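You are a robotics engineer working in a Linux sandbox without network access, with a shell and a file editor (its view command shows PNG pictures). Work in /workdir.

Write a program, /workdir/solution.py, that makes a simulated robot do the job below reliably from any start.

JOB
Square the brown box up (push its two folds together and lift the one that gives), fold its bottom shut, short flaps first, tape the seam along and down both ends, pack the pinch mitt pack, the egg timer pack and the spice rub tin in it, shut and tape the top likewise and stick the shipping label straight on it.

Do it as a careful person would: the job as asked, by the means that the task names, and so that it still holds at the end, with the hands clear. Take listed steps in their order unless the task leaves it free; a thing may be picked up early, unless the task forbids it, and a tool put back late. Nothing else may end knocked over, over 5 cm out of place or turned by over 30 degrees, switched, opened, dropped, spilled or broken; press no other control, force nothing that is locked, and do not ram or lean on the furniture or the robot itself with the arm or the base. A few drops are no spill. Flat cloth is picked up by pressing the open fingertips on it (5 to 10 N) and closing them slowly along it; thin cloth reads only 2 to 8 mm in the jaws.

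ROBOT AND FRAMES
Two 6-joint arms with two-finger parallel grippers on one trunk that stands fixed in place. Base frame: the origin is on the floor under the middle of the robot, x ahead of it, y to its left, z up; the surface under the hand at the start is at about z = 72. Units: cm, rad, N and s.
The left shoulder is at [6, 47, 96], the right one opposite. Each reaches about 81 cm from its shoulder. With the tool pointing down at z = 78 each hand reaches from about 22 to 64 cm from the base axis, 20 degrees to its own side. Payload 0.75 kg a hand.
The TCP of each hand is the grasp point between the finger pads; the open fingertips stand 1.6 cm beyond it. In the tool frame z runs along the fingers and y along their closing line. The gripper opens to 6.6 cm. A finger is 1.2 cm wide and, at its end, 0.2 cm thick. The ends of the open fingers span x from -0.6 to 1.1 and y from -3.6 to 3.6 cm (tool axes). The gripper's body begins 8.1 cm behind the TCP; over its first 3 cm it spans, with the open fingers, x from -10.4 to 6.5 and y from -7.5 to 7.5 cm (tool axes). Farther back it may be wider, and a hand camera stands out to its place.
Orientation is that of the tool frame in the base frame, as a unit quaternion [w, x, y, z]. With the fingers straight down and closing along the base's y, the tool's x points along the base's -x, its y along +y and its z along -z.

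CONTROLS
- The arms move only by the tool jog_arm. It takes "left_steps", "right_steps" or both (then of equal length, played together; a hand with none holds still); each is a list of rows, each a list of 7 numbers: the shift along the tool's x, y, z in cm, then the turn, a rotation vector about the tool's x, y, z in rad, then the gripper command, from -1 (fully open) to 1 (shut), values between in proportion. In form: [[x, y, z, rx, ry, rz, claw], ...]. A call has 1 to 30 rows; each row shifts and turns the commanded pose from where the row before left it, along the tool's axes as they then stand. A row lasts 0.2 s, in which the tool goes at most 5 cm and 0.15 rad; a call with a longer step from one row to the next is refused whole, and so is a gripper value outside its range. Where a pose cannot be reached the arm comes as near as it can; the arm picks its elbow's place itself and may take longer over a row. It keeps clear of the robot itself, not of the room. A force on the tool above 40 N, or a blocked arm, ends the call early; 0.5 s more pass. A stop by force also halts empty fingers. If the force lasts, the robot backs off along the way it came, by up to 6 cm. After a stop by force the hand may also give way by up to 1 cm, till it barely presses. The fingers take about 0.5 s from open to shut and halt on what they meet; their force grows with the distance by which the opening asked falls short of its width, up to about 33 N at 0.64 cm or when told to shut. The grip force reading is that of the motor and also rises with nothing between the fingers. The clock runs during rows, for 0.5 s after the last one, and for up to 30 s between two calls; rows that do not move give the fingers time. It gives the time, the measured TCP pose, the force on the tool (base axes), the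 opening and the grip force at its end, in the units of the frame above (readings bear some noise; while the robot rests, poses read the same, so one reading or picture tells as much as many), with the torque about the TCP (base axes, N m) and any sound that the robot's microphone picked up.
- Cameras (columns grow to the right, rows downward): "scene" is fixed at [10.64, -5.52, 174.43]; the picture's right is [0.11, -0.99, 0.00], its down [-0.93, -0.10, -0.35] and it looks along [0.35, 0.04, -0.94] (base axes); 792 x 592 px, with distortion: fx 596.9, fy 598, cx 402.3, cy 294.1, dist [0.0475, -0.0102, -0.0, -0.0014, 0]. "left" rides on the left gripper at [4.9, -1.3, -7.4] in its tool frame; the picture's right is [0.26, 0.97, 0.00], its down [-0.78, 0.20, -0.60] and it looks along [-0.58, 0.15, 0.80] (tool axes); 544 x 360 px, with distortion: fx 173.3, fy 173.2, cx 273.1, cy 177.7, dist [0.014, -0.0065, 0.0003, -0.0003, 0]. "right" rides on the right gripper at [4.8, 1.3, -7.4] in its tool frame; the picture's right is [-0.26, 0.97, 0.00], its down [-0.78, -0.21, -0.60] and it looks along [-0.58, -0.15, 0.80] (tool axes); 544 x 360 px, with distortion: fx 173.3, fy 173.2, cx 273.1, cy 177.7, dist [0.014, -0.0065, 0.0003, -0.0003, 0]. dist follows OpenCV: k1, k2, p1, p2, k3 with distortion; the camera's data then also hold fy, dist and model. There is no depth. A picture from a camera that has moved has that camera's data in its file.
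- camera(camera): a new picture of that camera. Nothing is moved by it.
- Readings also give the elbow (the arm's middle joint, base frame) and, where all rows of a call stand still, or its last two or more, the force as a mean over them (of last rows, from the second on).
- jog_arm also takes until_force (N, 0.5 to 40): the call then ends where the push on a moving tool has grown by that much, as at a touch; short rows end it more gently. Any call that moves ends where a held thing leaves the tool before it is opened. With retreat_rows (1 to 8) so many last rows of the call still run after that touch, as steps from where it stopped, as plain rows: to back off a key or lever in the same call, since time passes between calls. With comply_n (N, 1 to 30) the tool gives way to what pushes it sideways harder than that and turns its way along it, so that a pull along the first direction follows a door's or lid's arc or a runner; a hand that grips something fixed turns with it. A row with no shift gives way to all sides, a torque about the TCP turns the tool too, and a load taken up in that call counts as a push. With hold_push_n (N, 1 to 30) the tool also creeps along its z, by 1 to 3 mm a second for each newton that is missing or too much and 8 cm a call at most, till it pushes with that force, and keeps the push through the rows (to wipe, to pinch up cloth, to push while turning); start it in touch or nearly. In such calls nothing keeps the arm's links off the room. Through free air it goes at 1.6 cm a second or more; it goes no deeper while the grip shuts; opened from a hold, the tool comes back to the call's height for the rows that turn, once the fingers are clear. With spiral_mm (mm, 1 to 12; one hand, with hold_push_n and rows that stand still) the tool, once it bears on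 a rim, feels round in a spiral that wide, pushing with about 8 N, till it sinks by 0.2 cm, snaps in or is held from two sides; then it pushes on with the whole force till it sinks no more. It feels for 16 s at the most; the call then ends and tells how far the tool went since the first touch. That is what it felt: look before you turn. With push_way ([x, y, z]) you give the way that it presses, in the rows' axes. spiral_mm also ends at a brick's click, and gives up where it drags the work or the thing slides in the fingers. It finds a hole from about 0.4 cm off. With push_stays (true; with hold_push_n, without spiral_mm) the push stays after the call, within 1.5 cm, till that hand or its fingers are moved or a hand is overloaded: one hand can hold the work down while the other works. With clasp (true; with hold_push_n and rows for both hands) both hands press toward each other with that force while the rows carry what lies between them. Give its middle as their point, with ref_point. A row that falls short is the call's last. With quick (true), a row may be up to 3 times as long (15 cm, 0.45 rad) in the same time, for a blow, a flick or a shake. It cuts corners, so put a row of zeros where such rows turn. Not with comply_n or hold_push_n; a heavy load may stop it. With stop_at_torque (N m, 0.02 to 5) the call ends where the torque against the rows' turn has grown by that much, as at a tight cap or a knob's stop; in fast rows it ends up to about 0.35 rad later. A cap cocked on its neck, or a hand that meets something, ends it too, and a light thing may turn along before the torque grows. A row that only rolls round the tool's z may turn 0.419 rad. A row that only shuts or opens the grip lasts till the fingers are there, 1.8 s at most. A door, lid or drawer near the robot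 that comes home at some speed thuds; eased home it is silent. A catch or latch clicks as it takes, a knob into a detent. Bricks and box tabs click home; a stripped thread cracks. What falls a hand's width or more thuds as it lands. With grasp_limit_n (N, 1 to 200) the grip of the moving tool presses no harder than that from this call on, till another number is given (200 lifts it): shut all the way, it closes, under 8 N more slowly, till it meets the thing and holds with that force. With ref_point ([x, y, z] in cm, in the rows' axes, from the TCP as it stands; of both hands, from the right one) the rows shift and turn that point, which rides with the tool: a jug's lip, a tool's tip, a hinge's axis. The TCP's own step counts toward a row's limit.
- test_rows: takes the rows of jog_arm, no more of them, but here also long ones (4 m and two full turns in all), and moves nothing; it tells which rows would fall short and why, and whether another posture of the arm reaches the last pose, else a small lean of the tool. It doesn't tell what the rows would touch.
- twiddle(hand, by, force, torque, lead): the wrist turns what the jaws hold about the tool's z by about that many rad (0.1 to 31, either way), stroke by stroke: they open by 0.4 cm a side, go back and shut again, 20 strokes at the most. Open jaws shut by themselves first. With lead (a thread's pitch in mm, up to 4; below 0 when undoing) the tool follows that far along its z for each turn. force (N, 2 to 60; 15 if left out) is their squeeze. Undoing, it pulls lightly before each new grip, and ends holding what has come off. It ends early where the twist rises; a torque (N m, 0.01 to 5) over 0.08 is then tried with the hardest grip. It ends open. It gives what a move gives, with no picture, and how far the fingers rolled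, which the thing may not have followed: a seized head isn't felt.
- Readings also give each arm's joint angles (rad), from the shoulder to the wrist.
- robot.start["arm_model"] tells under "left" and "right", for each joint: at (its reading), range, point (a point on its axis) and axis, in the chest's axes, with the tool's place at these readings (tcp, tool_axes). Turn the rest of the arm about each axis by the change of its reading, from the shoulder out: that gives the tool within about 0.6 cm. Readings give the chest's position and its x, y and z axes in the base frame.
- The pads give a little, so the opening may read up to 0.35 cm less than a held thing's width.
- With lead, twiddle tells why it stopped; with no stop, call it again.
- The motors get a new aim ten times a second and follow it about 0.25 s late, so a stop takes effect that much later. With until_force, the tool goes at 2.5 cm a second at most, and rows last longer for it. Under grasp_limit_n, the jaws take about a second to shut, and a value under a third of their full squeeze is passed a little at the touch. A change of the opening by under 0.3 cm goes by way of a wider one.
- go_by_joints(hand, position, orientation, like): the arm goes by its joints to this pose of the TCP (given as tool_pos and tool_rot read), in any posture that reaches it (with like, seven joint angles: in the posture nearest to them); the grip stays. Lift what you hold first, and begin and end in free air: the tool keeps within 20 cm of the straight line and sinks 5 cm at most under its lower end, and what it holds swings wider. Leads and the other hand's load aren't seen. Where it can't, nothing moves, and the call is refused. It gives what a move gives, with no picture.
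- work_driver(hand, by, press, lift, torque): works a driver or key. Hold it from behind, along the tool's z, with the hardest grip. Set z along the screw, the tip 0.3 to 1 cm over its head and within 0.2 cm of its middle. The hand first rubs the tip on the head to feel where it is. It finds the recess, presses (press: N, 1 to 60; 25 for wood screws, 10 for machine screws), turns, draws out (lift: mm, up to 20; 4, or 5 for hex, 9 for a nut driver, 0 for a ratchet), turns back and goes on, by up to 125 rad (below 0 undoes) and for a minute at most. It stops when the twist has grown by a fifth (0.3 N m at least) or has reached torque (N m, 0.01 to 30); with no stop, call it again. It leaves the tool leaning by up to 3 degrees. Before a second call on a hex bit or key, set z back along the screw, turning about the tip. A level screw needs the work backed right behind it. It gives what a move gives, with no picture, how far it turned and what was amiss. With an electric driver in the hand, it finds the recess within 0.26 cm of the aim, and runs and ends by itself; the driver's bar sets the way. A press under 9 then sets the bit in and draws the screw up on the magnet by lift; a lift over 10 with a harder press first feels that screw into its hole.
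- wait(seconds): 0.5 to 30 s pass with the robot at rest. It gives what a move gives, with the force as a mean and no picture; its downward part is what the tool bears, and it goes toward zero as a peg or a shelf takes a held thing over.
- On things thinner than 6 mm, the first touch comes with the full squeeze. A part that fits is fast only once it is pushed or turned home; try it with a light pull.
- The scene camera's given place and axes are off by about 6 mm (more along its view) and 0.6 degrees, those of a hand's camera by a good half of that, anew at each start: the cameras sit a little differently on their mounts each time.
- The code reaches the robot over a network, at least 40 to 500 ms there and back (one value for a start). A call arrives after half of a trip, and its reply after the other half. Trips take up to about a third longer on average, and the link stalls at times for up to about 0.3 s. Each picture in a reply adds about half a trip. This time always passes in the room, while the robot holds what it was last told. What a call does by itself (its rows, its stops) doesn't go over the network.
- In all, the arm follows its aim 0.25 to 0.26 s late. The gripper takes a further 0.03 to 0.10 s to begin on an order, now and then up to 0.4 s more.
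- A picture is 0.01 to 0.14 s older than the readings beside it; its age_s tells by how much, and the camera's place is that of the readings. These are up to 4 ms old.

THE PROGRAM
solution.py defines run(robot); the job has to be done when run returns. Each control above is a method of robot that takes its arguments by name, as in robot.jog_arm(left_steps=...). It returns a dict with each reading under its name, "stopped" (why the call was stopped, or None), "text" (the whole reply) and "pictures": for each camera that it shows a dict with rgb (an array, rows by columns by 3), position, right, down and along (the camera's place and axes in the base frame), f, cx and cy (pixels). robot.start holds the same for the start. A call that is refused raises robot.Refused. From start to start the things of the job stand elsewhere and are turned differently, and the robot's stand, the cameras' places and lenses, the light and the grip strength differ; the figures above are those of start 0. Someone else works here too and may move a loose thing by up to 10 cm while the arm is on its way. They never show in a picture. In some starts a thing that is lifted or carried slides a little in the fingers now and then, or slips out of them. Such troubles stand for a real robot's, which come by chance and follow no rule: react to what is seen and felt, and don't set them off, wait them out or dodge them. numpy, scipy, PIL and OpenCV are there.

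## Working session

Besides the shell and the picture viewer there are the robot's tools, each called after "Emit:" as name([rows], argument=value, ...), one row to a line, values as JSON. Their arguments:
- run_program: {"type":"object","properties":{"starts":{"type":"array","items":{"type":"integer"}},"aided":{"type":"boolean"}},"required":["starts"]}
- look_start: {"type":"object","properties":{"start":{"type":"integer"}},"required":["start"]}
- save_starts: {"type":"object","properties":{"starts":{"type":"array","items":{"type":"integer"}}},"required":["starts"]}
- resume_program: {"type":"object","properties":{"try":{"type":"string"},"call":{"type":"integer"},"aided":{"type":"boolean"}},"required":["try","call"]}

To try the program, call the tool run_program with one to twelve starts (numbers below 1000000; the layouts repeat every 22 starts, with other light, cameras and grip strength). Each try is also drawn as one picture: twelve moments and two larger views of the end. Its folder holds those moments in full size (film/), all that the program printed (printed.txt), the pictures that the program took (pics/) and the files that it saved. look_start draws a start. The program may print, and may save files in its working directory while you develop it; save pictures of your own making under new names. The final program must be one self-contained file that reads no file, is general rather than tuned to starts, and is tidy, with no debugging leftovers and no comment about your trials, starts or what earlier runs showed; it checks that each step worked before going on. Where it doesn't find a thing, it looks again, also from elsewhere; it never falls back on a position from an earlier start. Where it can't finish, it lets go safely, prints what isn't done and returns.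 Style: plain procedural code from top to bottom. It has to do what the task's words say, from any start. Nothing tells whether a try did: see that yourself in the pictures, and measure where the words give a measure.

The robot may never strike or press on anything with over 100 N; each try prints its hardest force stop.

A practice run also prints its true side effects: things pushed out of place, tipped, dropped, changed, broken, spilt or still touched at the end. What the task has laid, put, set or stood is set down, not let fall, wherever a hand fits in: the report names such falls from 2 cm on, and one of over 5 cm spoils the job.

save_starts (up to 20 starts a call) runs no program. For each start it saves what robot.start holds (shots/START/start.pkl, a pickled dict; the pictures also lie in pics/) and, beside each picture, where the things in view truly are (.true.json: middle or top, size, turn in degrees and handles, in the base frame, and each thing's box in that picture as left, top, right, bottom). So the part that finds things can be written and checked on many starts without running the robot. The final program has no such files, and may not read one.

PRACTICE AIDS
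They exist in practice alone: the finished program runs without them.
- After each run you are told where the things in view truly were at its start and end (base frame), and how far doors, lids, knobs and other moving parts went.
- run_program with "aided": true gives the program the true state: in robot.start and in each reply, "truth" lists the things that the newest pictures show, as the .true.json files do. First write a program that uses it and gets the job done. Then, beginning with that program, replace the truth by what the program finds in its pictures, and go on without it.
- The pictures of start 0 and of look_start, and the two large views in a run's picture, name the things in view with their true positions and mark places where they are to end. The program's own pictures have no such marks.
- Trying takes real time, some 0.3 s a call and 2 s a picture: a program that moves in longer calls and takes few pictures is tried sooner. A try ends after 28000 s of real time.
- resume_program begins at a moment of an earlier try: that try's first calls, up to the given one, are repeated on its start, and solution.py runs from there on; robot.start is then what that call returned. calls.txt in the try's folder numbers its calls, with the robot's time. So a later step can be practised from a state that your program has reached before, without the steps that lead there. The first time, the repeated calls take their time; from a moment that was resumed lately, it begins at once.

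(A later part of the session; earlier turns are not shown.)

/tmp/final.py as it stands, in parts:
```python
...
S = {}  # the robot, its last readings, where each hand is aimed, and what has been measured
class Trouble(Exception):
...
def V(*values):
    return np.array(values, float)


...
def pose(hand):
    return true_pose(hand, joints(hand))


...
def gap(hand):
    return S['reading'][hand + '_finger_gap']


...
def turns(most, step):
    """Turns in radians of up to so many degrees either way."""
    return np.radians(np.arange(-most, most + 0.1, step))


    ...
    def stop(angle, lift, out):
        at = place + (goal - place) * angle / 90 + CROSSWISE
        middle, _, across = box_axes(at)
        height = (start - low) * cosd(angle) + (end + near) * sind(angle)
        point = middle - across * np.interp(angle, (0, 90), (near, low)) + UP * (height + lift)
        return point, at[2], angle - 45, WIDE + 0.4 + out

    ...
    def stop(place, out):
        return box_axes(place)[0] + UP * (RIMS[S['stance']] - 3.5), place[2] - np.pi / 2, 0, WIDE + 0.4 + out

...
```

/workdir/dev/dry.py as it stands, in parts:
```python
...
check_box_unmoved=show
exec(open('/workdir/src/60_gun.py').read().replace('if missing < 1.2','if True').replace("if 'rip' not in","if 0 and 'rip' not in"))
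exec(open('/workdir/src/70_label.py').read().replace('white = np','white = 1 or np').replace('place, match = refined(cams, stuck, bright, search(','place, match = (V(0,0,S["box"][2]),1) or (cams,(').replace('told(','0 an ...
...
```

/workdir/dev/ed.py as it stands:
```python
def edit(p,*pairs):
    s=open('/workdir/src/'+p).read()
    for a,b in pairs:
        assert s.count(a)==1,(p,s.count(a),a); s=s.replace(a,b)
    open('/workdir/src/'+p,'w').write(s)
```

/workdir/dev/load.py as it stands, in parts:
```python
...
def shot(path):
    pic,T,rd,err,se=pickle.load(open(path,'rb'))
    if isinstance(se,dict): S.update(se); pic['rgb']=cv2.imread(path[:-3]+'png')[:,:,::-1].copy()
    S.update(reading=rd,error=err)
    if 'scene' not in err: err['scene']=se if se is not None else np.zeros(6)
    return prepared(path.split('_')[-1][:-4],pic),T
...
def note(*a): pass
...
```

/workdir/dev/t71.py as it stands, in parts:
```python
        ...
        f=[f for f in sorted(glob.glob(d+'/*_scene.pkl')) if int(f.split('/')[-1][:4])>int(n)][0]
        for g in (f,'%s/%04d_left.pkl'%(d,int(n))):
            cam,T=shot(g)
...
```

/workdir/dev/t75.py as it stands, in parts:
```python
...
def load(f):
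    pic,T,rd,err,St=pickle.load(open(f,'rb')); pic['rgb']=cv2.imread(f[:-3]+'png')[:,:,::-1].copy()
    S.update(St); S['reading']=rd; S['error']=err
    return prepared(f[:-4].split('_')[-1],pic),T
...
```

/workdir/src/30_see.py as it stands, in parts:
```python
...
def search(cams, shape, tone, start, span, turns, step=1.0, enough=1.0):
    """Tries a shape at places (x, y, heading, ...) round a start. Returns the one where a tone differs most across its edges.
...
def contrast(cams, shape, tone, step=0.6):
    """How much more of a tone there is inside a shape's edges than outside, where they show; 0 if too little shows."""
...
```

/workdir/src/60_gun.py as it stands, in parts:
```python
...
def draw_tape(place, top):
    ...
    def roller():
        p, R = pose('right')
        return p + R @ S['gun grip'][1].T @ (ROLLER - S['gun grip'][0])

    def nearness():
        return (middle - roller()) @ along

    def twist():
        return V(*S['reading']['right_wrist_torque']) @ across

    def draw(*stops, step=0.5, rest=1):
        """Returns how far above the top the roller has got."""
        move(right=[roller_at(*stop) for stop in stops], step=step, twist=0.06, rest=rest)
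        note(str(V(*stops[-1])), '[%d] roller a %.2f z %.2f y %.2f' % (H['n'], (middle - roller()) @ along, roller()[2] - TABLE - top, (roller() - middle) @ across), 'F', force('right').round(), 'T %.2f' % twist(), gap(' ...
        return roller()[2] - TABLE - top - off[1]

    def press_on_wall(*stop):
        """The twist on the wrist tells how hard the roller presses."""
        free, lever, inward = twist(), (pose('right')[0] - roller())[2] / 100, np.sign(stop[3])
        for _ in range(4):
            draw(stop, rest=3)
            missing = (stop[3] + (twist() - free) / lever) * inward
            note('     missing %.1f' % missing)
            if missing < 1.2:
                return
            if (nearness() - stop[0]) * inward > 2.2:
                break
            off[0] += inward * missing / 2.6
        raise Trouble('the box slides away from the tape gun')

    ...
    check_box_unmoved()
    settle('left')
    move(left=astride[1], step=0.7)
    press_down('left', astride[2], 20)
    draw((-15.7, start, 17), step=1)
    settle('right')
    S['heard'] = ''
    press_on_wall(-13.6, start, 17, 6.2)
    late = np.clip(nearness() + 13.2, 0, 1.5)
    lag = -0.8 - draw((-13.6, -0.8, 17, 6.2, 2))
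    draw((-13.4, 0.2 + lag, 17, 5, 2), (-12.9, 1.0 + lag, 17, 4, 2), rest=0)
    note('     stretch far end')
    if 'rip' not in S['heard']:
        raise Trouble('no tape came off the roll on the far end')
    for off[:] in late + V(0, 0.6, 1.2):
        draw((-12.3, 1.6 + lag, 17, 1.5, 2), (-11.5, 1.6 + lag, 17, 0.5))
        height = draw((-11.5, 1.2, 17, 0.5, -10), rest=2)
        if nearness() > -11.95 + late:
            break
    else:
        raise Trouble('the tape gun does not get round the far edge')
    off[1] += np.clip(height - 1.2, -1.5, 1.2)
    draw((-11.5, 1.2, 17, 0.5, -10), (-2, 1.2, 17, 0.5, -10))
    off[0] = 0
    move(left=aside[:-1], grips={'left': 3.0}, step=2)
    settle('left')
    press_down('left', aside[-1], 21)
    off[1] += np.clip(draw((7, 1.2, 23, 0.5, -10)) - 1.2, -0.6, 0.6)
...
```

```bash
cd /workdir && dev/R 092 170 | cut -c1-200; dev/L 092 106 2 2 170 | head -12; dev/L 092 105 16 16 170 | head -14;  dev/L 092 101 16 16 170 | head -14
```

```text
092_start100: END call 723 t1578 cpu 74 | The box is packed, taped and labelled. | rips end seam end end seam end  | [ 1. 0.13 -0.14 0.47 -1.07] 
     step 10 TROUBLE 382 Trouble a move was stopped: stopped in row 7 right hand: the held thing left the tool; the commanded pose is now the measured one [<lambda>, pack
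092_start101: END call 702 t1555 cpu 67 | The box is packed, taped and labelled. | rips end seam end end seam end  | [ 1.01 0.16 -0.17 -0.03 -0.07] 
     step 16 TROUBLE 651 Trouble the label has been moved [take_label]
092_start102: END call 792 t1869 cpu 81 | The box is packed, taped and labelled. | rips end seam end end seam end end seam end  | [1. 0.16 0.04 0.08 0.34] 
     step 6 TROUBLE 298 Trouble the tape has not stuck all the way [tape_seam]
092_start103: END call 896 t2222 cpu 88 | Trouble: the box slides away from the tape gun | rips end seam end end seam end seam end seam  | [1. 0.42] 
     step 11 TROUBLE 413 Trouble the egg timer pack has been moved [<lambda>, pack, put_in, take_thing]
     step 15 TROUBLE 655 Trouble the box slides away from the tape gun [tape_seam, draw_tape, press_on_wall]
     step 15 TROUBLE 769 Trouble the box slides away from the tape gun [tape_seam, draw_tape, press_on_wall]
     step 15 TROUBLE 882 Trouble the box slides away from the tape gun [tape_seam, draw_tape, press_on_wall]
092_start105: END call 733 t1820 cpu 74 | Not done: peel the label off; stick the label on | rips end seam end end seam end  | [0.65 0.32] 
     step 16 TROUBLE 680 Trouble the label has been moved [take_label]
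     step 16 TROUBLE 695 Trouble the label has been moved [take_label]
     step 16 TROUBLE 710 Trouble the label has been moved [take_label]
     step 16 TROUBLE 725 Trouble the label has been moved [take_label]
092_start106: END call 120 t269 cpu 20 | Not done: square the box up; stand the box upside down; fold | rips  | [1.02 0.53] 
     step 2 TROUBLE 53 Trouble the right hand has no way to do the next step [open_box, square_up, choose]
     step 2 TROUBLE 73 Trouble the right hand has no way to do the next step [open_box, square_up, choose]
     step 2 TROUBLE 93 Trouble the right hand has no way to do the next step [open_box, square_up, choose]
     step 2 TROUBLE 113 Trouble the right hand has no way to do the next step [open_box, square_up, choose]
092_start108: END call 769 t1958 cpu 97 | The box is packed, taped and labelled. | rips end seam end end seam end  | [ 1. 0.31 0.03 0.66 -0.61] 
     step 11 TROUBLE 467 Trouble the right hand cannot get at the egg timer pack [<lambda>, pack, put_in, take_thing, hover_over, above]
     step 15 TROUBLE 630 Trouble the tape gun is not properly in the right hand [tape_seam, take_gun, check_grip]
092_start109: END call 681 t1504 cpu 67 | The box is packed, taped and labelled. | rips end seam end end seam end  | [ 1.01 0.25 -0.08 0.29 0.7 ] 
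092_start90: END call 721 t1789 cpu 68 | The box is packed, taped and labelled. | rips end seam end end end seam end  | [ 1.02 0.21 -0.01 0.09 0.26] 
     step 15 TROUBLE 571 Trouble no tape came off the roll on the far end [tape_seam, draw_tape]
092_start91: END call 684 t1650 cpu 68 | The box is packed, taped and labelled. | rips end seam end end seam end  | [ 1. 0.13 -0.56 0.35 0.11] 
092_start92: END call 720 t1661 cpu 70 | The box is packed, taped and labelled. | rips end seam end end seam end  | [ 1. 0.13 -0.11 0.13 0.67] 
     step 11 TROUBLE 415 Trouble the egg timer pack has been moved [<lambda>, pack, put_in, take_thing]
092_start93: END call 713 t1550 cpu 69 | The box is packed, taped and labelled. | rips end seam end end seam end  | [1.01 0.15 0.09 0.59 0.28] 
     step 12 TROUBLE 449 Trouble a move was stopped: stopped in row 7 left hand: the held thing left the tool; the commanded pose is now the measured one [<lambda>, pack,
=== 2 square the box up go 0 call 47 t74 cpu 6
 saw [53] flat [43.53 -8.66 -90.34] ERR False [522 0.98] 
 anchor (np.float64(-15.496621442604797), (30, 20, 240, -3), np.float64(89.3142031183327))
 choose right (0, None)
TROUBLE 53 Trouble the right hand has no way to do the next step [('open_box', 1520), ('square_up', 1428), ('choose', 510)]
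=== 2 square the box up go 1 call 60 t107 cpu 8
 saw [66] box [43.52 -8.66 -90.58] [83 1 -1 -2 2] ERR False [0.21 0.28 0.3 0.32 0.9 0.89] lw:2
 saw [73] flat [43.44 -8.64 -90.47] ERR False [532 0.99] 
 anchor (np.float64(-15.497550653417342), (30, 20, 240, -3), np.float64(89.3142031183327))
 choose right (0, None)
TROUBLE 73 Trouble the right hand has no way to do the next step [('open_box', 1520), ('square_up', 1428), ('choose', 510)]
=== 2 square the box up go 2 call 80 t161 cpu 12
=== 16 peel the label off go 0 call 673 t1689 cpu 70
 saw [676] label [65.68 18.38 -28.6 ] ERR [-0.52 -0.62 0.4 ] [0.99 0.48] 
 choose left (np.float64(0.69), (-30, 1))
 saw [680] label [63.79 15.84 44.19] ERR [-2.41 -3.16 -16.81] [0.66 0.32] 
TROUBLE 680 Trouble the label has been moved [('take_label', 2345)]
=== 16 peel the label off go 1 call 688 t1724 cpu 71
 saw [691] label [65.63 18.38 -28.6 ] ERR [-0.57 -0.62 0.4 ] [0.99 0.47] 
 choose left (np.float64(0.69), (-30, 1))
 saw [695] label [64.08 15.65 45.54] ERR [-2.12 -3.35 -15.46] [0.68 0.32] 
TROUBLE 695 Trouble the label has been moved [('take_label', 2345)]
=== 16 peel the label off go 2 call 703 t1756 cpu 72
 saw [706] label [65.63 18.36 -28.63] ERR [-0.57 -0.64 0.37] [0.99 0.43] 
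 choose left (np.float64(0.69), (-30, 1))
 saw [710] label [63.78 15.3 43.84] ERR [-2.42 -3.7 -17.16] [0.77 0.31] 
=== 16 peel the label off go 0 call 644 t1433 cpu 64
 saw [647] label [65.65 12.04 16.72] ERR [-0.25 0.04 0.72] [1 0.36] 
 choose left (np.float64(0.68), (-30, 1))
 saw [651] label [62.04 13.02 32.66] ERR [-3.86 1.02 16.66] [0.69 0.4 ] 
TROUBLE 651 Trouble the label has been moved [('take_label', 2345)]
=== 16 peel the label off go 1 call 659 t1462 cpu 65
 saw [662] label [65.89 11.98 16.79] ERR [-0.01 -0.02 0.79] [0.99 0.37] 
 choose left (np.float64(0.68), (-30, 1))
 saw [666] label [64.31 12.14 20.4 ] ERR [-1.59 0.14 4.4 ] [0.88 0.36] 
 label in hand 0.8518019 0.03
```

```bash
cd /workdir && dev/L 092 103 6 15 150 | grep -E "===|gun slip|roller|missing|press|saw.*box|TROUB|heard|unmoved" | grep -A75 -m1 "=== 15" | cut -c1-150 | head -80; dev/L 092 103 6 6 150 | grep -E "gun slip|roller|missing|press" | head -12
```

```text
=== 15 tape the top go 0 call 597 t1473 cpu 66
 unmoved tape gun 0.73 0.77 [1.2 0 0 ]
 gun slip [0.78 0.48 0.5 ] [0.59 0.27 0.31] 0.62 ERR [-0.06 -0.67 -0.86]
[-15.7 1 17 ] [630] roller a -15.73 z 1.03 y -0.15 F [1 1 1] T 0.16 1.32 [0 0]
 unmoved box 0.74 0.74 [0 0 0]
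 press left 0.44 [-5 14 28]
[-15.7 -4.1 17 ] [639] roller a -15.92 z -4.13 y -0.17 F [1 1 1] T 0.22 1.32 [0 0]
 call 641 ['heard: rip']
[-13.6 -4.1 17 6.2] [641] roller a -12.65 z -4.50 y -0.03 F [23 6 -6] T -0.97 1.46 [0 0]
 missing 0.9
 call 642 ['heard: rip']
[-13.6 -0.8 17 6.2 2 ] [642] roller a -12.60 z -0.99 y 0.50 F [7 1 -8] T -0.75 1.47 [0 0]
 call 643 ['heard: rip']
[-12.9 1.19 17 4 2 ] [643] roller a -11.03 z 1.01 y 0.90 F [19 7 -2] T 0.17 1.3 [0 0]
[-11.5 1.79 17 0.5 ] [644] roller a -10.47 z 2.00 y 0.01 F [18 7 -2] T 0.17 1.3 [0.55 0.55]
 call 645 ['heard: rip']
[-11.5 1.2 17 0.5 -10 ] [645] roller a -9.86 z 0.98 y -0.11 F [-2 -0 7] T -0.13 1.3 [0.55 0.55]
 call 646 ['heard: rip, rip']
[-2 1.2 17 0.5 -10 ] [646] roller a -1.13 z 0.96 y 0.00 F [11 3 1] T -0.28 1.3 [0.55 -0.22]
 press left 0.34 [-8 9 27]
 call 649 ['heard: rip, rip, rip']
[7 1.2 23 0.5 -10 ] [649] roller a 7.46 z 0.97 y -0.03 F [10 4 2] T -0.38 1.3 [0 -0.22]
 call 650 ['heard: rip, rip']
[11.3 1.2 30 0.5 -7 ] [650] roller a 11.59 z 1.00 y -0.00 F [7 4 -1] T -0.34 1.3 [0 -0.23]
[14 -0.3 50 ] [651] roller a 14.00 z -0.64 y -0.10 F [2 1 4] T 0.35 1.29 [0 -0.23]
[14.4 -1.5 50 ] [652] roller a 14.39 z -1.80 y -0.01 F [2 2 4] T 0.35 1.29 [0 -0.23]
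 call 653 ['heard: rip']
[13.6 -1.5 50 -6.2] [653] roller a 12.68 z -1.19 y -0.17 F [-10 -6 4] T 1.02 1.49 [0 -0.23]
 missing 1.8
[13.6 -1.5 50 -6.2] [654] roller a 12.04 z -0.94 y -0.19 F [-9 -6 0] T 0.90 1.62 [-0.7 -0.23]
 missing 2.6
[13.6 -1.5 50 -6.2] [655] roller a 10.96 z -1.09 y -0.24 F [-10 -6 1] T 1.03 1.86 [-1.7 -0.23]
 missing 1.8
TROUBLE 655 Trouble the box slides away from the tape gun [('tape_seam', 2150), ('draw_tape', 2105), ('press_on_wall', 2065)]
 call 656 ['heard: snap']
=== 15 tape the top go 1 call 669 t1662 cpu 70
 saw [675] box [43.37 -14.05 1.86] [-0 91 83 85 83] ERR [-0.83 0.4 -0.25] [0.76 0.69] lw:90
 unmoved box 0.97 0.97 [0 0 0]
 saw [708] box [41.18 -13.85 0.8 ] [-0 92 80 82 81] ERR [-0.82 0.45 -0.14] [0.77 0.78] lw:90
 unmoved tape gun 0.68 0.68 [1.2 0 0 ]
 gun slip [-0.09 0.3 0.27] [0.43 -1.15 0.35] 0.79 ERR [-0.57 -0.88 -0.87]
[-15.7 1 17 ] [740] roller a -15.90 z 1.20 y 0.19 F [1 1 0] T 0.16 1.33 [0 0]
 unmoved box 0.87 0.87 [0 0 0]
 press left 0.46 [-4 15 26]
[-15.7 -4.1 17 ] [750] roller a -15.98 z -3.96 y 0.22 F [-2 1 0] T 0.18 1.33 [0 0]
 call 753 ['heard: rip']
[-13.6 -4.1 17 6.2] [753] roller a -12.33 z -4.46 y -0.13 F [24 5 -6] T -0.88 1.49 [0 0]
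 missing 1.0
 call 754 ['heard: rip']
[-13.6 -0.8 17 6.2 2 ] [754] roller a -12.28 z -1.17 y 0.43 F [8 1 -8] T -0.63 1.5 [0 0]
 call 755 ['heard: rip']
[-12.9 1.37 17 4 2 ] [755] roller a -10.82 z 1.42 y 0.78 F [18 7 -3] T 0.12 1.3 [0 0]
[-11.5 1.97 17 0.5 ] [756] roller a -10.14 z 2.48 y -0.10 F [18 7 -3] T 0.14 1.3 [0.87 0.87]
 call 757 ['heard: rip']
[-11.5 1.2 17 0.5 -10 ] [757] roller a -9.43 z 1.41 y -0.37 F [3 1 7] T -0.10 1.3 [0.87 0.87]
 call 758 ['heard: rip, rip']
[-2 1.2 17 0.5 -10 ] [758] roller a -0.64 z 1.35 y -0.17 F [11 4 -0] T -0.19 1.3 [0.87 0.21]
 press left 0.32 [-6 8 27]
 call 762 ['heard: rip, rip, rip, rip']
[7 1.2 23 0.5 -10 ] [762] roller a 7.83 z 1.30 y -0.06 F [7 4 -1] T -0.21 1.33 [0 0.21]
 call 763 ['heard: rip, rip']
[11.3 1.2 30 0.5 -7 ] [763] roller a 11.94 z 1.33 y -0.12 F [9 6 -0] T -0.30 1.33 [0 0.1]
[14 -0.3 50 ] [764] roller a 14.14 z 0.09 y -0.12 F [2 2 3] T 0.33 1.33 [0 0.1]
[14.4 -1.5 50 ] [765] roller a 14.69 z -1.19 y -0.07 F [1 2 3] T 0.35 1.33 [0 0.1]
 call 766 ['heard: rip']
[13.6 -1.5 50 -6.2] [766] roller a 13.09 z -0.87 y -0.26 F [-10 -6 3] T 1.10 1.5 [0 0.1]
 missing 1.3
[13.6 -1.5 50 -6.2] [767] roller a 12.53 z -0.80 y -0.36 F [-10 -6 4] T 1.06 1.65 [-0.5 0.1]
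 missing 1.6
[13.6 -1.5 50 -6.2] [768] roller a 11.84 z -0.82 y -0.34 F [-11 -6 2] T 1.08 1.81 [-1.1 0.1]
 missing 1.4
 call 769 ['heard: snap']
[13.6 -1.5 50 -6.2] [769] roller a 11.48 z -0.70 y -0.12 F [-13 -8 6] T 1.00 1.9 [-1.65 0.1 ]
 missing 2.0
TROUBLE 769 Trouble the box slides away from the tape gun [('tape_seam', 2150), ('draw_tape', 2105), ('press_on_wall', 2065)]
=== 15 tape the top go 2 call 783 t1943 cpu 79
 gun slip [0.4 0.89 0.38] [0.56 -1.91 0.12] 0.57 ERR [-0.24 -0.62 -0.86]
[-15.7 1 17 ] [243] roller a -15.70 z 1.03 y 0.23 F [2 2 -0] T 0.14 1.21 [0 0]
 press left 0.56 [-3 9 25]
[-15.7 -4.8 17 ] [253] roller a -15.82 z -4.84 y 0.30 F [0 0 0] T 0.17 1.21 [0 0]
[-13.6 -4.8 17 6.2] [256] roller a -12.68 z -5.00 y -0.03 F [25 7 -9] T -0.92 1.37 [0 0]
 missing 1.0
[-13.6 -0.8 17 6.2 2 ] [257] roller a -12.49 z -0.72 y 0.48 F [8 1 -13] T -0.76 1.36 [0 0]
[-12.9 0.92 17 4 2 ] [258] roller a -10.83 z 1.25 y 0.87 F [20 7 -6] T 0.17 1.23 [0 0]
[-11.5 1.52 17 0.5 ] [259] roller a -10.49 z 2.11 y 0.15 F [20 8 -4] T 0.19 1.23 [0.52 0.52]
[-11.5 1.2 17 0.5 -10 ] [260] roller a -9.91 z 1.21 y -0.07 F [2 2 6] T -0.14 1.23 [0.52 0.52]
[-2 1.2 17 0.5 -10 ] [261] roller a -0.79 z 1.20 y 0.01 F [12 5 2] T -0.23 1.23 [0.52 0.01]
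 press left 0.44 [-3 4 26]
```

```bash
cd /workdir; sed -n 96,176p src/35_things.py; grep -n "def check_unmoved" -A22 src/30_see.py
```

```text
def find_tray(cams, near, span):
    place, match = refined(cams, tray_shape, dim, search(cams, tray_shape, dim, near, span, turns(87, 6), enough=0.12))
    told('tray', place, match, contrast(cams, tray_shape(place), dim, 1))
    return place if match > 0.45 and contrast(cams, tray_shape(place), dim, 1) > 0.08 else None


def find_label(cams, near, span):
    place = search(cams, feeder_shape, dim, near, span, turns(54, 9), 1.2)
    place, match = refined(cams, label_shape, bright, search(cams, label_shape, bright, place, 1.5, turns(9, 3), 0.4), around=0.6)
    told('label', place, match, contrast(cams, label_shape(place), bright))
    return place if match > 0.55 and contrast(cams, label_shape(place), bright) > 0.15 else None


def find_gun(cams, near, span):
    place, match = refined(cams, gun_shape, RED, search(cams, gun_shape, RED, near, span, turns(60, 6)))
    told('gun', place, match, contrast(cams, gun_shape(place), RED))
    return place if match > 0.45 and contrast(cams, gun_shape(place), RED) > 0.45 else None


def find_leaflet(cams, near, span):
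    place = search(cams, leaflet_shape, dim, near, span, turns(28, 4), 1.5)
    place = search(cams, leaflet_shape, dim, place, 2, turns(4, 1), 0.8)
    told('leaflet', place, 0, contrast(cams, leaflet_shape(place), dim))
    return place if contrast(cams, leaflet_shape(place), dim) > 0.09 else None


def look_for(what, hand, find, near, span, *more, distance=22):
    """Finds a thing with a hand's camera; if it is not where expected, with the scene camera's help or from elsewhere."""
    for shift, swing, rise in ((0, 0, 65), (0, 50, 50), (0, -50, 65), (12, 0, 50), (-12, 0, 65)):
        target = V(near[0], near[1] + shift, TABLE + 3)
        cam = watch(hand, target, distance + abs(shift) / 2, bearing(hand, target) + swing, (rise, 115 - rise, 80, 35))
        place = find([cam], near, np.add(span, abs(shift)), *more)
        if place is not None:
            return place
        hint = find([look('scene')], near, np.add(span, 15), *more)
        near, distance = near if hint is None else hint, distance + 2
    raise Trouble('the %s is not to be seen' % what)


def hover_over(what, hand, approach, find, place, *more):
    """Brings a hand close to a thing, and follows the thing if its camera then shows it elsewhere. Returns its place.

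    approach(place) gives the joint angles and the opening to go to.
    """
    for _ in range(4):
        travel(hand, *approach(place))
        settle(hand)
        seen = find([look(hand)], place, 12, *more)
        if seen is not None and np.hypot(*(seen - place)[:2]) < 1.5 and abs(seen[2] - place[2]) < 0.15:
            return seen
        place = look_for(what, hand, find, place if seen is None else seen, 12, *more)
    raise Trouble('the %s is not where the hand expects it' % what)


def check_unmoved(what, shape, tone, place, cameras=(*HANDS, 'scene'), least=0.3):
    """With a hand about to touch a thing, makes sure that it shows where it was seen, and no better elsewhere."""
    cams = [look(name) for name in cameras]
    now = search(cams, shape, tone, place, 11, turns(24, 6), 1.2)
    before, after = (contrast(cams, shape(one), tone, 1) for one in (place, now))
    note('     unmoved', what, round(before, 2), round(after, 2), (now - place)[:3])
    if before < least or np.linalg.norm((now - place)[:3] * V(1, 1, 12)) > 1.6 and after > before + 0.2:
        raise Trouble('the %s has been moved' % what)


def note_thing(name, place):
    S[name] = place
    S['room'][name] = [block((place[0], place[1], place[3] + SIZES[name][2] / 2), SIZES[name], rz(place[2]))]


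def note_gun(place):
    S['gun'] = place
    G, middle = standing(place, GUN_HEIGHT)
    S['room']['gun'] = [block(middle + G @ ROLL, (11, 4.6, 5.8), G @ rz(angle)) for angle in np.radians((0, 45, 90, 135))]
    S['room']['gun'] += [block(middle + G @ V(-8.5, -1.7, -0.7), (13.6, 2.4, 4.4), G), block(middle + G @ V(11, -3, 0), (9, 6.6, 5.8), G)]


def note_label(place):
    S['label'] = place
    R, at = standing(place, 3.75)
    S['room']['feeder'] = [block(at + R[:, 0] * 3, (10.8, 11.8, 7.5), R)]
    S['room']['label'] = [block(at + UP * 3.8, (11.4, 7.6, 0.2), R)]
```

```bash
cd /workdir && python3 - <<'EOF'
import glob,re
for f in sorted(glob.glob('runs/092_start*/log.txt')):
    t=open(f).read()
    for blk in t.split('gun slip')[1:]:
        R=re.findall(r'\[([-\d. ]+)\] \[\d+\] roller a (\S+) z (\S+) y \S+ F \[.*?\] T (\S+) (\S+) \[(.*?)\]',blk)
        ms=re.findall(r'missing (\S+)',blk)
        s=''
        for st,a,z,T,g,off in R:
            st=st.split()
            if st[0] in('-13.6','13.6') and len(st)==4: s+=' W%.1f/g%.2f'%(float(a),float(g)-float(R[0][4]))
            if st[0]=='-11.5': s+=' %.1f,%.1f'%(float(a),float(z))
        print(f[9:17],s,ms, re.search(r'ERR (.*)',blk)[1][:22])
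EOF
dev/L 092 90 15 15 150 | grep -A12 -m1 "gun slip"; dev/L 092 102 6 6 150 | grep -A44 -m1 "gun slip" | grep -v "^taped"
```

```text
start100  W-12.8/g0.01 -10.9,1.9 -10.5,1.3 W13.4/g0.02 W13.8/g0.03 ['0.5', '-0.5'] [-0.16 -0.51 -0.21]
start100  W-12.7/g0.00 -10.7,1.9 -10.4,1.4 W13.7/g0.06 W14.0/g0.07 ['0.6', '-0.6'] [-0.32 -0.39 -0.12]
start101  W-13.0/g0.02 -10.9,1.6 -10.6,0.9 W13.2/g0.02 W13.6/g0.00 ['0.3', '1.2'] [0.24 0.17 0.08]
start101  W-12.9/g0.04 -10.6,1.7 -10.4,1.0 W13.4/g0.02 W13.6/g0.03 ['0.3', '-0.0'] [0.1  0.25 0.28]
start102  W-13.6/g0.03 -11.1,1.4 -11.1,0.8 W12.9/g0.01 W12.6/g0.05 W13.0/g0.05 ['-0.4', '2.2', '0.5'] [ 0.23  0.08 -1.25]
start102  W-13.4/g0.02 -11.2,1.5 -10.8,0.9 W13.0/g0.00 W13.2/g0.00 ['-0.4', '1.0'] [ 0.29  0.12 -1.15]
start102  W-13.4/g0.11 -11.0,1.4 -10.8,1.0 W12.9/g0.05 W13.1/g0.05 ['-0.6', '1.0'] [ 0.22  0.19 -1.08]
start103  W-12.7/g0.16 -10.5,2.1 -9.9,1.2 W12.9/g0.22 W12.4/g0.37 W12.0/g0.47 W12.6/g0.45 ['1.0', '1.3', '1.3', '1.1'] [-0.24 -0.62 -0.86]
start103  W-12.7/g0.14 -10.5,2.0 -9.9,1.0 W12.7/g0.17 W12.0/g0.30 W11.0/g0.54 ['0.9', '1.8', '2.6', '1.8'] [-0.06 -0.67 -0.86]
start103  W-12.3/g0.16 -10.1,2.5 -9.4,1.4 W13.1/g0.17 W12.5/g0.32 W11.8/g0.48 W11.5/g0.57 ['1.0', '1.3', '1.6', '1.4', '2.0'] [-0.57 -0.88 -0.87]
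start103  W-12.6/g0.15 W-12.1/g0.22 W-11.7/g0.31 W-11.2/g0.40 -9.5,2.5 -8.1,0.9 W12.8/g0.17 W11.9/g0.34 W11.2/g0.52 ['1.4', '1.6', '1.5', '1.1', '1.9', '2.1', '1.9'] [-0.04 -0.64 -0.92]
start105  W-13.3/g0.00 -11.3,1.5 -11.4,1.5 W13.5/g0.04 W13.6/g0.04 ['0.4', '-0.6'] [-0.37  0.    0.41]
start105  W-13.1/g0.00 -11.2,1.5 -11.2,1.3 W13.5/g0.08 W13.7/g0.06 ['0.3', '-0.5'] [-0.33  0.09  0.49]
start108  W-13.4/g0.08 -11.0,1.5 -10.8,1.1 W12.8/g0.02 W12.5/g0.06 W12.9/g0.06 ['-0.6', '2.2', '0.3'] [ 0.22  0.88 -0.36]
start108  W-13.5/g0.03 -11.2,1.5 -11.2,1.4 W13.1/g-0.02 W12.9/g-0.01 W13.2/g-0.01 ['-1.0', '1.9', '0.6'] [-0.23  0.69 -0.43]
start109  W-13.1/g0.02 -11.1,1.4 -10.8,0.8 W13.1/g0.01 W13.4/g0.02 ['0.1', '0.8'] [ 0.36 -0.35  0.42]
start109  W-13.1/g0.01 -10.9,1.5 -10.7,0.9 W13.3/g-0.01 W13.6/g0.00 ['-0.4', '1.0'] [ 0.06 -0.26  0.49]
start90/  W-13.2/g0.06 -11.3,1.5 -11.3,1.4 W13.0/g0.06 W13.3/g0.07 ['0.3', '0.6'] [-0.27 -0.49 -0.09]
start90/  W-13.3/g0.00 ['-0.5'] [ 0.07 -0.39  0.01]
start90/  W-13.6/g0.06 -11.2,0.7 -11.2,0.7 W12.3/g0.00 W12.1/g-0.01 W12.5/g-0.01 ['-0.7', '1.9', '1.2'] [ 0.5  -0.22 -0.06]
start91/  W-13.1/g0.08 -10.9,1.4 -10.7,0.9 W12.9/g0.09 W12.2/g0.22 W11.8/g0.31 W12.6/g0.31 ['0.9', '2.1', '1.3', '0.9'] [ 0.3   0.72 -0.95]
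start91/  W-12.9/g0.15 -10.9,1.7 -10.4,1.1 W13.0/g0.09 W13.2/g0.09 ['0.6', '0.8'] [ 0.27  0.78 -1.16]
start92/  W-13.4/g0.01 -11.3,1.4 -11.4,1.4 W13.0/g0.03 W13.2/g0.04 ['0.2', '1.1'] [ 0.04 -0.14  0.25]
start92/  W-13.1/g0.08 -11.3,1.1 -11.3,0.9 W13.0/g0.01 W13.2/g0.02 ['-0.5', '1.1'] [-0.06 -0.01  0.37]
start93/  W-12.8/g0.02 -10.4,1.9 -10.2,1.0 W13.3/g0.04 W13.6/g0.05 ['0.2', '0.5'] [0.11 0.2  0.24]
start93/  W-12.9/g0.00 -10.5,1.6 -10.3,1.0 W13.4/g0.03 W13.7/g0.03 ['-0.3', '0.6'] [0.1  0.26 0.21]
 gun slip [-0.33 -0.02 0.28] [-0.23 0.59 0.89] 0.58 ERR [0.07 -0.39 0.01]
[-15.7 1 17 ] [557] roller a -15.76 z 1.19 y 0.15 F [-2 -0 -0] T 0.12 1.48 [0 0]
 choose left (np.float64(0.99), (33, 90, 30))
 unmoved box 0.49 0.5 [-1.2 -1.2 0 ]
 press left 0.42 [-3 7 26]
[-15.7 -4.1 17 ] [567] roller a -15.67 z -3.90 y 0.05 F [2 1 0] T 0.15 1.47 [0 0]
[-13.6 -4.1 17 6.2] [569] roller a -13.26 z -4.24 y 0.05 F [24 7 -6] T -1.15 1.48 [0 0]
 missing -0.5
[-13.6 -0.8 17 6.2 2 ] [570] roller a -13.28 z -0.98 y 0.13 F [9 2 -7] T -0.92 1.47 [0 0]
[-12.9 1.18 17 4 2 ] [571] roller a -10.92 z 1.28 y 0.99 F [17 8 -2] T 0.13 1.39 [0 0]
 stretch far end
TROUBLE 571 Trouble no tape came off the roll on the far end [('tape_seam', 2150), ('draw_tape', 2083)]
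 choose right (np.float64(0.89), -36)
 gun slip [-0.08 0.19 0.29] [0.82 1.33 0.57] 0.64 ERR [0.23 0.08 -1.25]
[-15.7 1 17 ] [243] roller a -15.39 z 1.58 y 0.06 F [0 0 1] T 0.18 1.36 [0 0]
 choose left (np.float64(0.99), (25, 90, 30))
 unmoved box 0.72 0.69 [0 -1.2 0 ]
 press left 0.45 [-2 8 24]
[-15.7 -4.8 17 ] [252] roller a -15.65 z -4.28 y 0.09 F [1 1 0] T 0.12 1.36 [0 0]
 call 254 ['heard: rip']
[-13.6 -4.8 17 6.2] [254] roller a -13.59 z -5.08 y -0.31 F [26 7 -9] T -1.19 1.39 [0 0]
 missing -0.4
 call 255 ['heard: rip']
[-13.6 -0.8 17 6.2 2 ] [255] roller a -13.48 z -1.03 y -0.04 F [10 1 -14] T -1.11 1.4 [0 0]
 call 256 ['heard: rip']
[-12.9 1.23 17 4 2 ] [256] roller a -10.54 z 0.95 y 0.77 F [19 8 -7] T 0.23 1.36 [0 0]
 stretch far end
[-11.5 1.83 17 0.5 ] [257] roller a -11.14 z 1.42 y -0.04 F [20 7 -6] T 0.19 1.35 [0 0]
[-11.5 1.2 17 0.5 -10 ] [258] roller a -11.12 z 0.85 y -0.16 F [4 1 10] T 0.02 1.35 [0 0]
 call 259 ['heard: snap']
[-2 1.2 17 0.5 -10 ] [259] roller a -2.05 z 0.88 y -0.28 F [12 4 2] T -0.18 1.36 [0 -0.35]
 press left 0.34 [-3 4 25]
 call 264 ['heard: rip']
[7 1.2 23 0.5 -10 ] [264] roller a 7.14 z 0.95 y -0.06 F [9 4 5] T -0.37 1.36 [0 -0.35]
 call 265 ['heard: rip']
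[11.3 1.2 30 0.5 -7 ] [265] roller a 11.22 z 1.03 y 0.09 F [8 5 1] T -0.38 1.36 [0 -0.25]
 stretch seam
[14 -0.3 50 ] [266] roller a 13.95 z -0.59 y -0.07 F [2 0 2] T 0.29 1.35 [0 -0.25]
[14.4 -1.5 50 ] [267] roller a 14.45 z -1.81 y -0.10 F [0 0 3] T 0.38 1.35 [0 -0.25]
[13.6 -1.5 50 -6.2] [268] roller a 12.95 z -1.31 y -0.06 F [-11 -8 -1] T 0.99 1.37 [0 -0.25]
 missing 2.2
[13.6 -1.5 50 -6.2] [269] roller a 12.55 z -1.53 y 0.15 F [-14 -8 -1] T 1.24 1.41 [-0.84 -0.25]
 missing 0.5
[13.6 -5.5 50 -6.2 -1 ] [270] roller a 12.55 z -5.89 y -0.29 F [-5 3 3] T 1.30 1.41 [-0.84 -0.25]
 stretch near end
 call 271 ['heard: snap']
[13.6 -5.5 34 -3 ] [271] roller a 13.03 z -5.51 y 0.46 F [-8 0 -10] T 0.83 1.41 [-0.84 -0.25]
[18 5 20] [272] roller a 17.07 z 4.54 y -0.02 F [1 2 -11] T 0.29 1.36 [-0.84 -0.25]
# taped [274] t663 lw:90 | ([40.5, -23.3, 85.1], 1.0, 90)
 choose right (np.float64(0.77), -36)
 gun down 0.3
laid [278] r tip [31.39 -64.15 72.33] lag [-0.21 0.04 -0.14] [0 0 -0] F [8 -7 -13] gap 1.35
 saw [283] gun [36.36 -62.16 2.88] ERR [-0.04 0.54 0.88] [0.98 0.97] 
 saw [290] box [40.44 -14.3 1.13] [1 85 84 88 84] ERR [0.04 0.85 0.43] [0.7 0.6] lw:90
 tape 292 [-0.05 -0.1 -0.01] 0 0 1 2 3 2 3 | 16 13 14 15 1 1 1 1 1 3 2 36 |
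 tape 294 [-0.01 -0.08 0 ] 0 0 0 0 0 0 0 | 73 70 62 52 1 1 0 1 1 2 2 22 |
```

```bash
cd /workdir && python3 - <<'EOF'
import sys; sys.path.insert(0,'dev')
from ed import edit
edit('60_gun.py',('''        """The twist on the wrist tells how hard the roller presses."""
        free, lever, inward = twist(), (pose('right')[0] - roller())[2] / 100, np.sign(stop[3])
''','''        """The twist on the wrist tells how hard the roller presses; where it pries the fingers apart, that has to do."""
        free, shut, lever, inward = twist(), gap('right'), (pose('right')[0] - roller())[2] / 100, np.sign(stop[3])
'''),('''            if missing < 1.2:
''','''            if missing < 1.2 or gap('right') > shut + 0.15:
'''),('''    late = np.clip(nearness() + 13.2, 0, 1.5)
    lag = -0.8 - draw((-13.6, -0.8, 17, 6.2, 2))
    draw((-13.4, 0.2 + lag, 17, 5, 2), (-12.9, 1.0 + lag, 17, 4, 2), rest=0)
    note('     stretch far end')
''','''    late = np.clip(nearness() + 12.9, 0, 1.5)
    lag = -0.8 - draw((-13.6, -0.8, 17, 6.2, 2))
    note('     stretch far end')
'''),('''    for off[:] in late + V(0, 0.6, 1.2):
        draw((-12.3, 1.6 + lag, 17, 1.5, 2), (-11.5, 1.6 + lag, 17, 0.5))
        height = draw((-11.5, 1.2, 17, 0.5, -10), rest=2)
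        if nearness() > -11.95 + late:
            break
''','''    corner = [(-13.4, 0.2 + lag, 17, 5, 2), (-12.9, 1.0 + lag, 17, 3.5, 2), (-12.3, 1.6 + lag, 17, 1.5, 2), (-11.5, 1.6 + lag, 17, 0.5)]
    for off[:] in late + V(0, 0.6, 1.2):
        draw(*corner)
        height, corner = draw((-11.5, 1.2, 17, 0.5, -10), rest=2), corner[-2:]
        if nearness() > -11.95 + late:
            break
'''))
EOF
cat dev/load.py; cat dev/t77.py | head -30; grep -n "def look" -A28 src/30_see.py | head -60
```

```text
import glob,pickle,json,sys,time
for f in sorted(glob.glob('/workdir/src/*.py')): exec(compile(open(f).read(),f,'exec'))
np.set_printoptions(precision=2, suppress=True, linewidth=170)
def TT(st):
    T={}
    for s in (st,(st+22)%44):
        if s>39: continue
        for c in ('left','right','scene'):
            for t in json.load(open(f'/workdir/shots/{s}/pics/000_{c}.true.json'))['things']: T.setdefault(t['name'],t)
    return T
class FakeRobot: pass
def fake(st):
    r=FakeRobot(); r.start=pickle.load(open(f'/workdir/shots/{st}/start.pkl','rb')); S.clear(); begin(r); return r
def shot(path):
    pic,T,rd,err,se=pickle.load(open(path,'rb'))
    if isinstance(se,dict): S.update(se); pic['rgb']=cv2.imread(path[:-3]+'png')[:,:,::-1].copy()
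    S.update(reading=rd,error=err)
    if 'scene' not in err: err['scene']=se if se is not None else np.zeros(6)
    return prepared(path.split('_')[-1][:-4],pic),T
def rectify(cam,origin,a,b,ar,br,k=30):
    u,v=np.meshgrid(np.arange(ar[0],ar[1],1/k),np.arange(br[1],br[0],-1/k))
    im=cv2.remap(cam['rgb'],*[np.ascontiguousarray(x) for x in np.moveaxis(project(cam,origin+u[...,None]*a+v[...,None]*b).astype(np.float32),-1,0)],cv2.INTER_CUBIC)[:,:,::-1].copy()
    for x in range(int(np.ceil(ar[0])),int(ar[1])+1):
        for y in range(int(np.ceil(br[0])),int(br[1])+1):
            cv2.circle(im,(int((x-ar[0])*k),int((br[1]-y)*k)),2 if x%5==0 and y%5==0 else 1,(255,255,0) if x%5==0 or y%5==0 else (0,200,0),-1)
        if x%5==0: cv2.putText(im,str(x),(int((x-ar[0])*k),12),0,0.45,(255,0,0))
    for y in range(int(np.ceil(br[0])),int(br[1])+1):
        if y%5==0: cv2.putText(im,str(y),(0,int((br[1]-y)*k)),0,0.45,(255,0,0))
    return im
def note(*a): pass
def told(*a): pass
def true_flat(T):
    if 'brown box' in T: b=T['brown box']; return V(*b['centre'][:2],np.radians(b['yaw']))
    scene=prepared('scene',S['robot'].start['pictures']['scene'])
    return fit_edges([scene], flat_shape, search_flat(scene), (3, 3, 0.1), card_mask, (12, 8, 5, 3, 2))[0]
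def true_room(T):
    for n in SIZES:
        t=T[n]; note_thing(n,V(*t['centre'][:2],np.radians(t['yaw']),72.4))
    if 'prize tray' in T:
        t=T['prize tray']; S['room']['tray']=[block(t['centre'],t['size'],rz(np.radians(t['yaw'])))]
    t=T['shipping label']; h=np.radians(t['yaw']+90); S['room']['feeder']=[block(V(*t['centre'])+rz(h)[:,0]*2.6-UP*3.8,(11.8,12,7.5),rz(h))]
    if 'red tape gun' in T: t = T['red tape gun']; note_gun(V(*t['centre'][:2], np.radians(t['yaw'])))
    t=T.get('box leaflet')
    if t: S['room']['leaflet']=[block(t['centre'],t['size'],rz(np.radians(t['yaw'])))]
    else: del S['room']['leaflet']
def RUN(st): return sorted(glob.glob(f'/workdir/runs/*_start{st}/truth.pk'))[-1][:-9]
def TR(st): return pickle.load(open(RUN(st)+'/truth.pk','rb'))
HAVE=sorted({int(f.split('start')[1].split('/')[0]) for f in glob.glob('/workdir/runs/*/truth.pk')})
def overlay(cam,shape,tone,size=260,pad=1.25):
    P,Tg,O,seen=shape; use=seen(cam)&((P-cam['position'])@cam['along']>2); px=project(cam,P)
    tgt,nrm,good,free=find_edges(cam,P,Tg,O,2,tone(cam).astype(np.float32),cam['free'])
    hit=good&(np.abs(((px-tgt)*nrm).sum(1))<1)
    q=np.clip(px[use],0,cam['rgb'].shape[1::-1]) if use.any() else V((0,0),(100,100)); c=(q.max(0)+q.min(0))/2; k=size/max((q.max(0)-q.min(0)).max()*pad,30)
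    im=cam['rgb'][:,:,::-1].copy(); im[cam['free']<0.5]//=2
    im=cv2.warpAffine(im,V((k,0,size/2-k*c[0]),(0,k,size/2-k*c[1])),(size,size),flags=cv2.INTER_CUBIC)
    for p,h,f in zip(px[use],hit[use],free[use]): cv2.circle(im,((p-c)*k+size/2).astype(int).tolist(),1,(0,255,0) if h else (255,0,255) if f else (255,128,0),-1)
    return im
def sheet(ims,cols):
    ims=ims+[0*ims[0]]*(-len(ims)%cols)
    cv2.imwrite('/workdir/view/v.png',np.vstack([np.hstack(ims[i:i+cols]) for i in range(0,len(ims),cols)]))
exec(open('/workdir/dev/load.py').read())
import re
LAST=[]
def told(name,place,*sc): LAST.append(sc)
for d in sorted(f for r in sys.argv[1:] for f in glob.glob('runs/%s'%r)):
    n=int(re.search(r'saw \[(\d+)\] spice',open(d+'/log.txt').read())[1])
    S['casts']={'left':[],'right':[],'scene':[]}
    for f in sorted(glob.glob(d+'/00*_left.pkl')):
        if int(f[-13:-9])<=n: 
            c=S['casts']; cam,T=shot(f)
    out=d[5:]+' cast %s'%np.median(S['casts']['left'],0)
    for name in SIZES:
        del LAST[:]
        p=find_thing([cam],V(41,20,0,72.4),24,name)
        out+=' | %s'%('NONE' if p is None else '%.1f'%np.hypot(*(p[:2]-T[name]['centre'][:2])) if name in T else '?')+' '+' '.join('%.2f/%.2f'%x for x in LAST)
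    print(out,flush=True)
87:def look(name):
88-    return prepared(name, S['robot'].camera(camera=name)['pictures'][name])
89-
90-
91-def bearing(hand, point):
92-    """The heading (degrees) from a point to a hand's shoulder."""
93-    return np.degrees(np.arctan2(*(shoulder(hand) - point)[1::-1]))
94-
95-
96-def watch(hand, target, distance=24, heading=None, rises=(65, 50, 80, 35), sides=(1, -1)):
97-    """Takes a hand to where its camera sees a point well, if it can from this heading (degrees), and takes a picture."""
98-    if heading is None:
99-        heading = bearing(hand, target)
100-
101-    def way(style):
102-        swing, rise, side = style
103-        back = rz(np.radians(heading + swing))[:, 0]
104-        z = leaning(-back, 90 - rise)
105-        return [(target - z * distance, frame(z, side * np.cross(UP, back)) @ ry(0.27))]
106-
107-    styles = itertools.product((0, 25, -25, 50, -50, 90, -90, 180), rises, sides)
108-    travel(hand, best_option(hand, way, styles, (), 6.6)[2], 6.6)
109-    S['watcher'] = hand
110-    return look(hand)
111-
112-
113-def coloured(hues, pale, dark=0.08, glare=0.0):
114-    """A function that tells for each pixel how well it has a hue in this range and is neither paler nor darker.
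115-
```

```bash
cd /workdir && cat > dev/t90.py <<'EOF'
exec(open('/workdir/dev/load.py').read())
import re
for d in sorted(f for r in sys.argv[1:] for f in glob.glob('runs/%s'%r)):
    t=open(d+'/log.txt').read()
    if '=== 16' not in t: continue
    m=re.findall(r'saw \[(\d+)\] label',t[t.index('=== 16'):].split('=== 17')[0])
    f=d+'/%04d_left.pkl'%int(m[-1])
    cam,T=shot(f); out=d[5:]
    for shape,tone in ((feeder_shape,dim),(label_shape,bright)):
      out+=' ||'
      for by in ((0,0,0),(5,0,0),(0,-5,0),(-3,4,0)):
        place=S['label']+by
        now = search([cam], shape, tone, place, 11, turns(24, 6), 1.2)
        before, after = (contrast([cam], shape(one), tone, 1) for one in (place, now))
        far=np.linalg.norm((now - place)[:3] * V(1, 1, 12))
        out+=' %.2f>%.2f%s'%(before,after,'!' if far>1.6 and after>before+0.2 else ' ')
    print(out,flush=True)
EOF
python3 dev/t90.py '092_*' '086_*'
```

```text
Traceback (most recent call last):
  File "/workdir/dev/t90.py", line 8, in <module>
    cam,T=shot(f); out=d[5:]
          ~~~~^^^
  File "<string>", line 19, in shot
  File "/workdir/src/30_see.py", line 82, in prepared
    cam['soft'] = without_cast(name, cam)
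                  ~~~~~~~~~~~~^^^^^^^^^^^
  File "/workdir/src/30_see.py", line 59, in without_cast
    cast = np.median(S['casts'][name] or [np.ones(3)], 0)
                     ~^^^^^^^^^
KeyError: 'casts'
```

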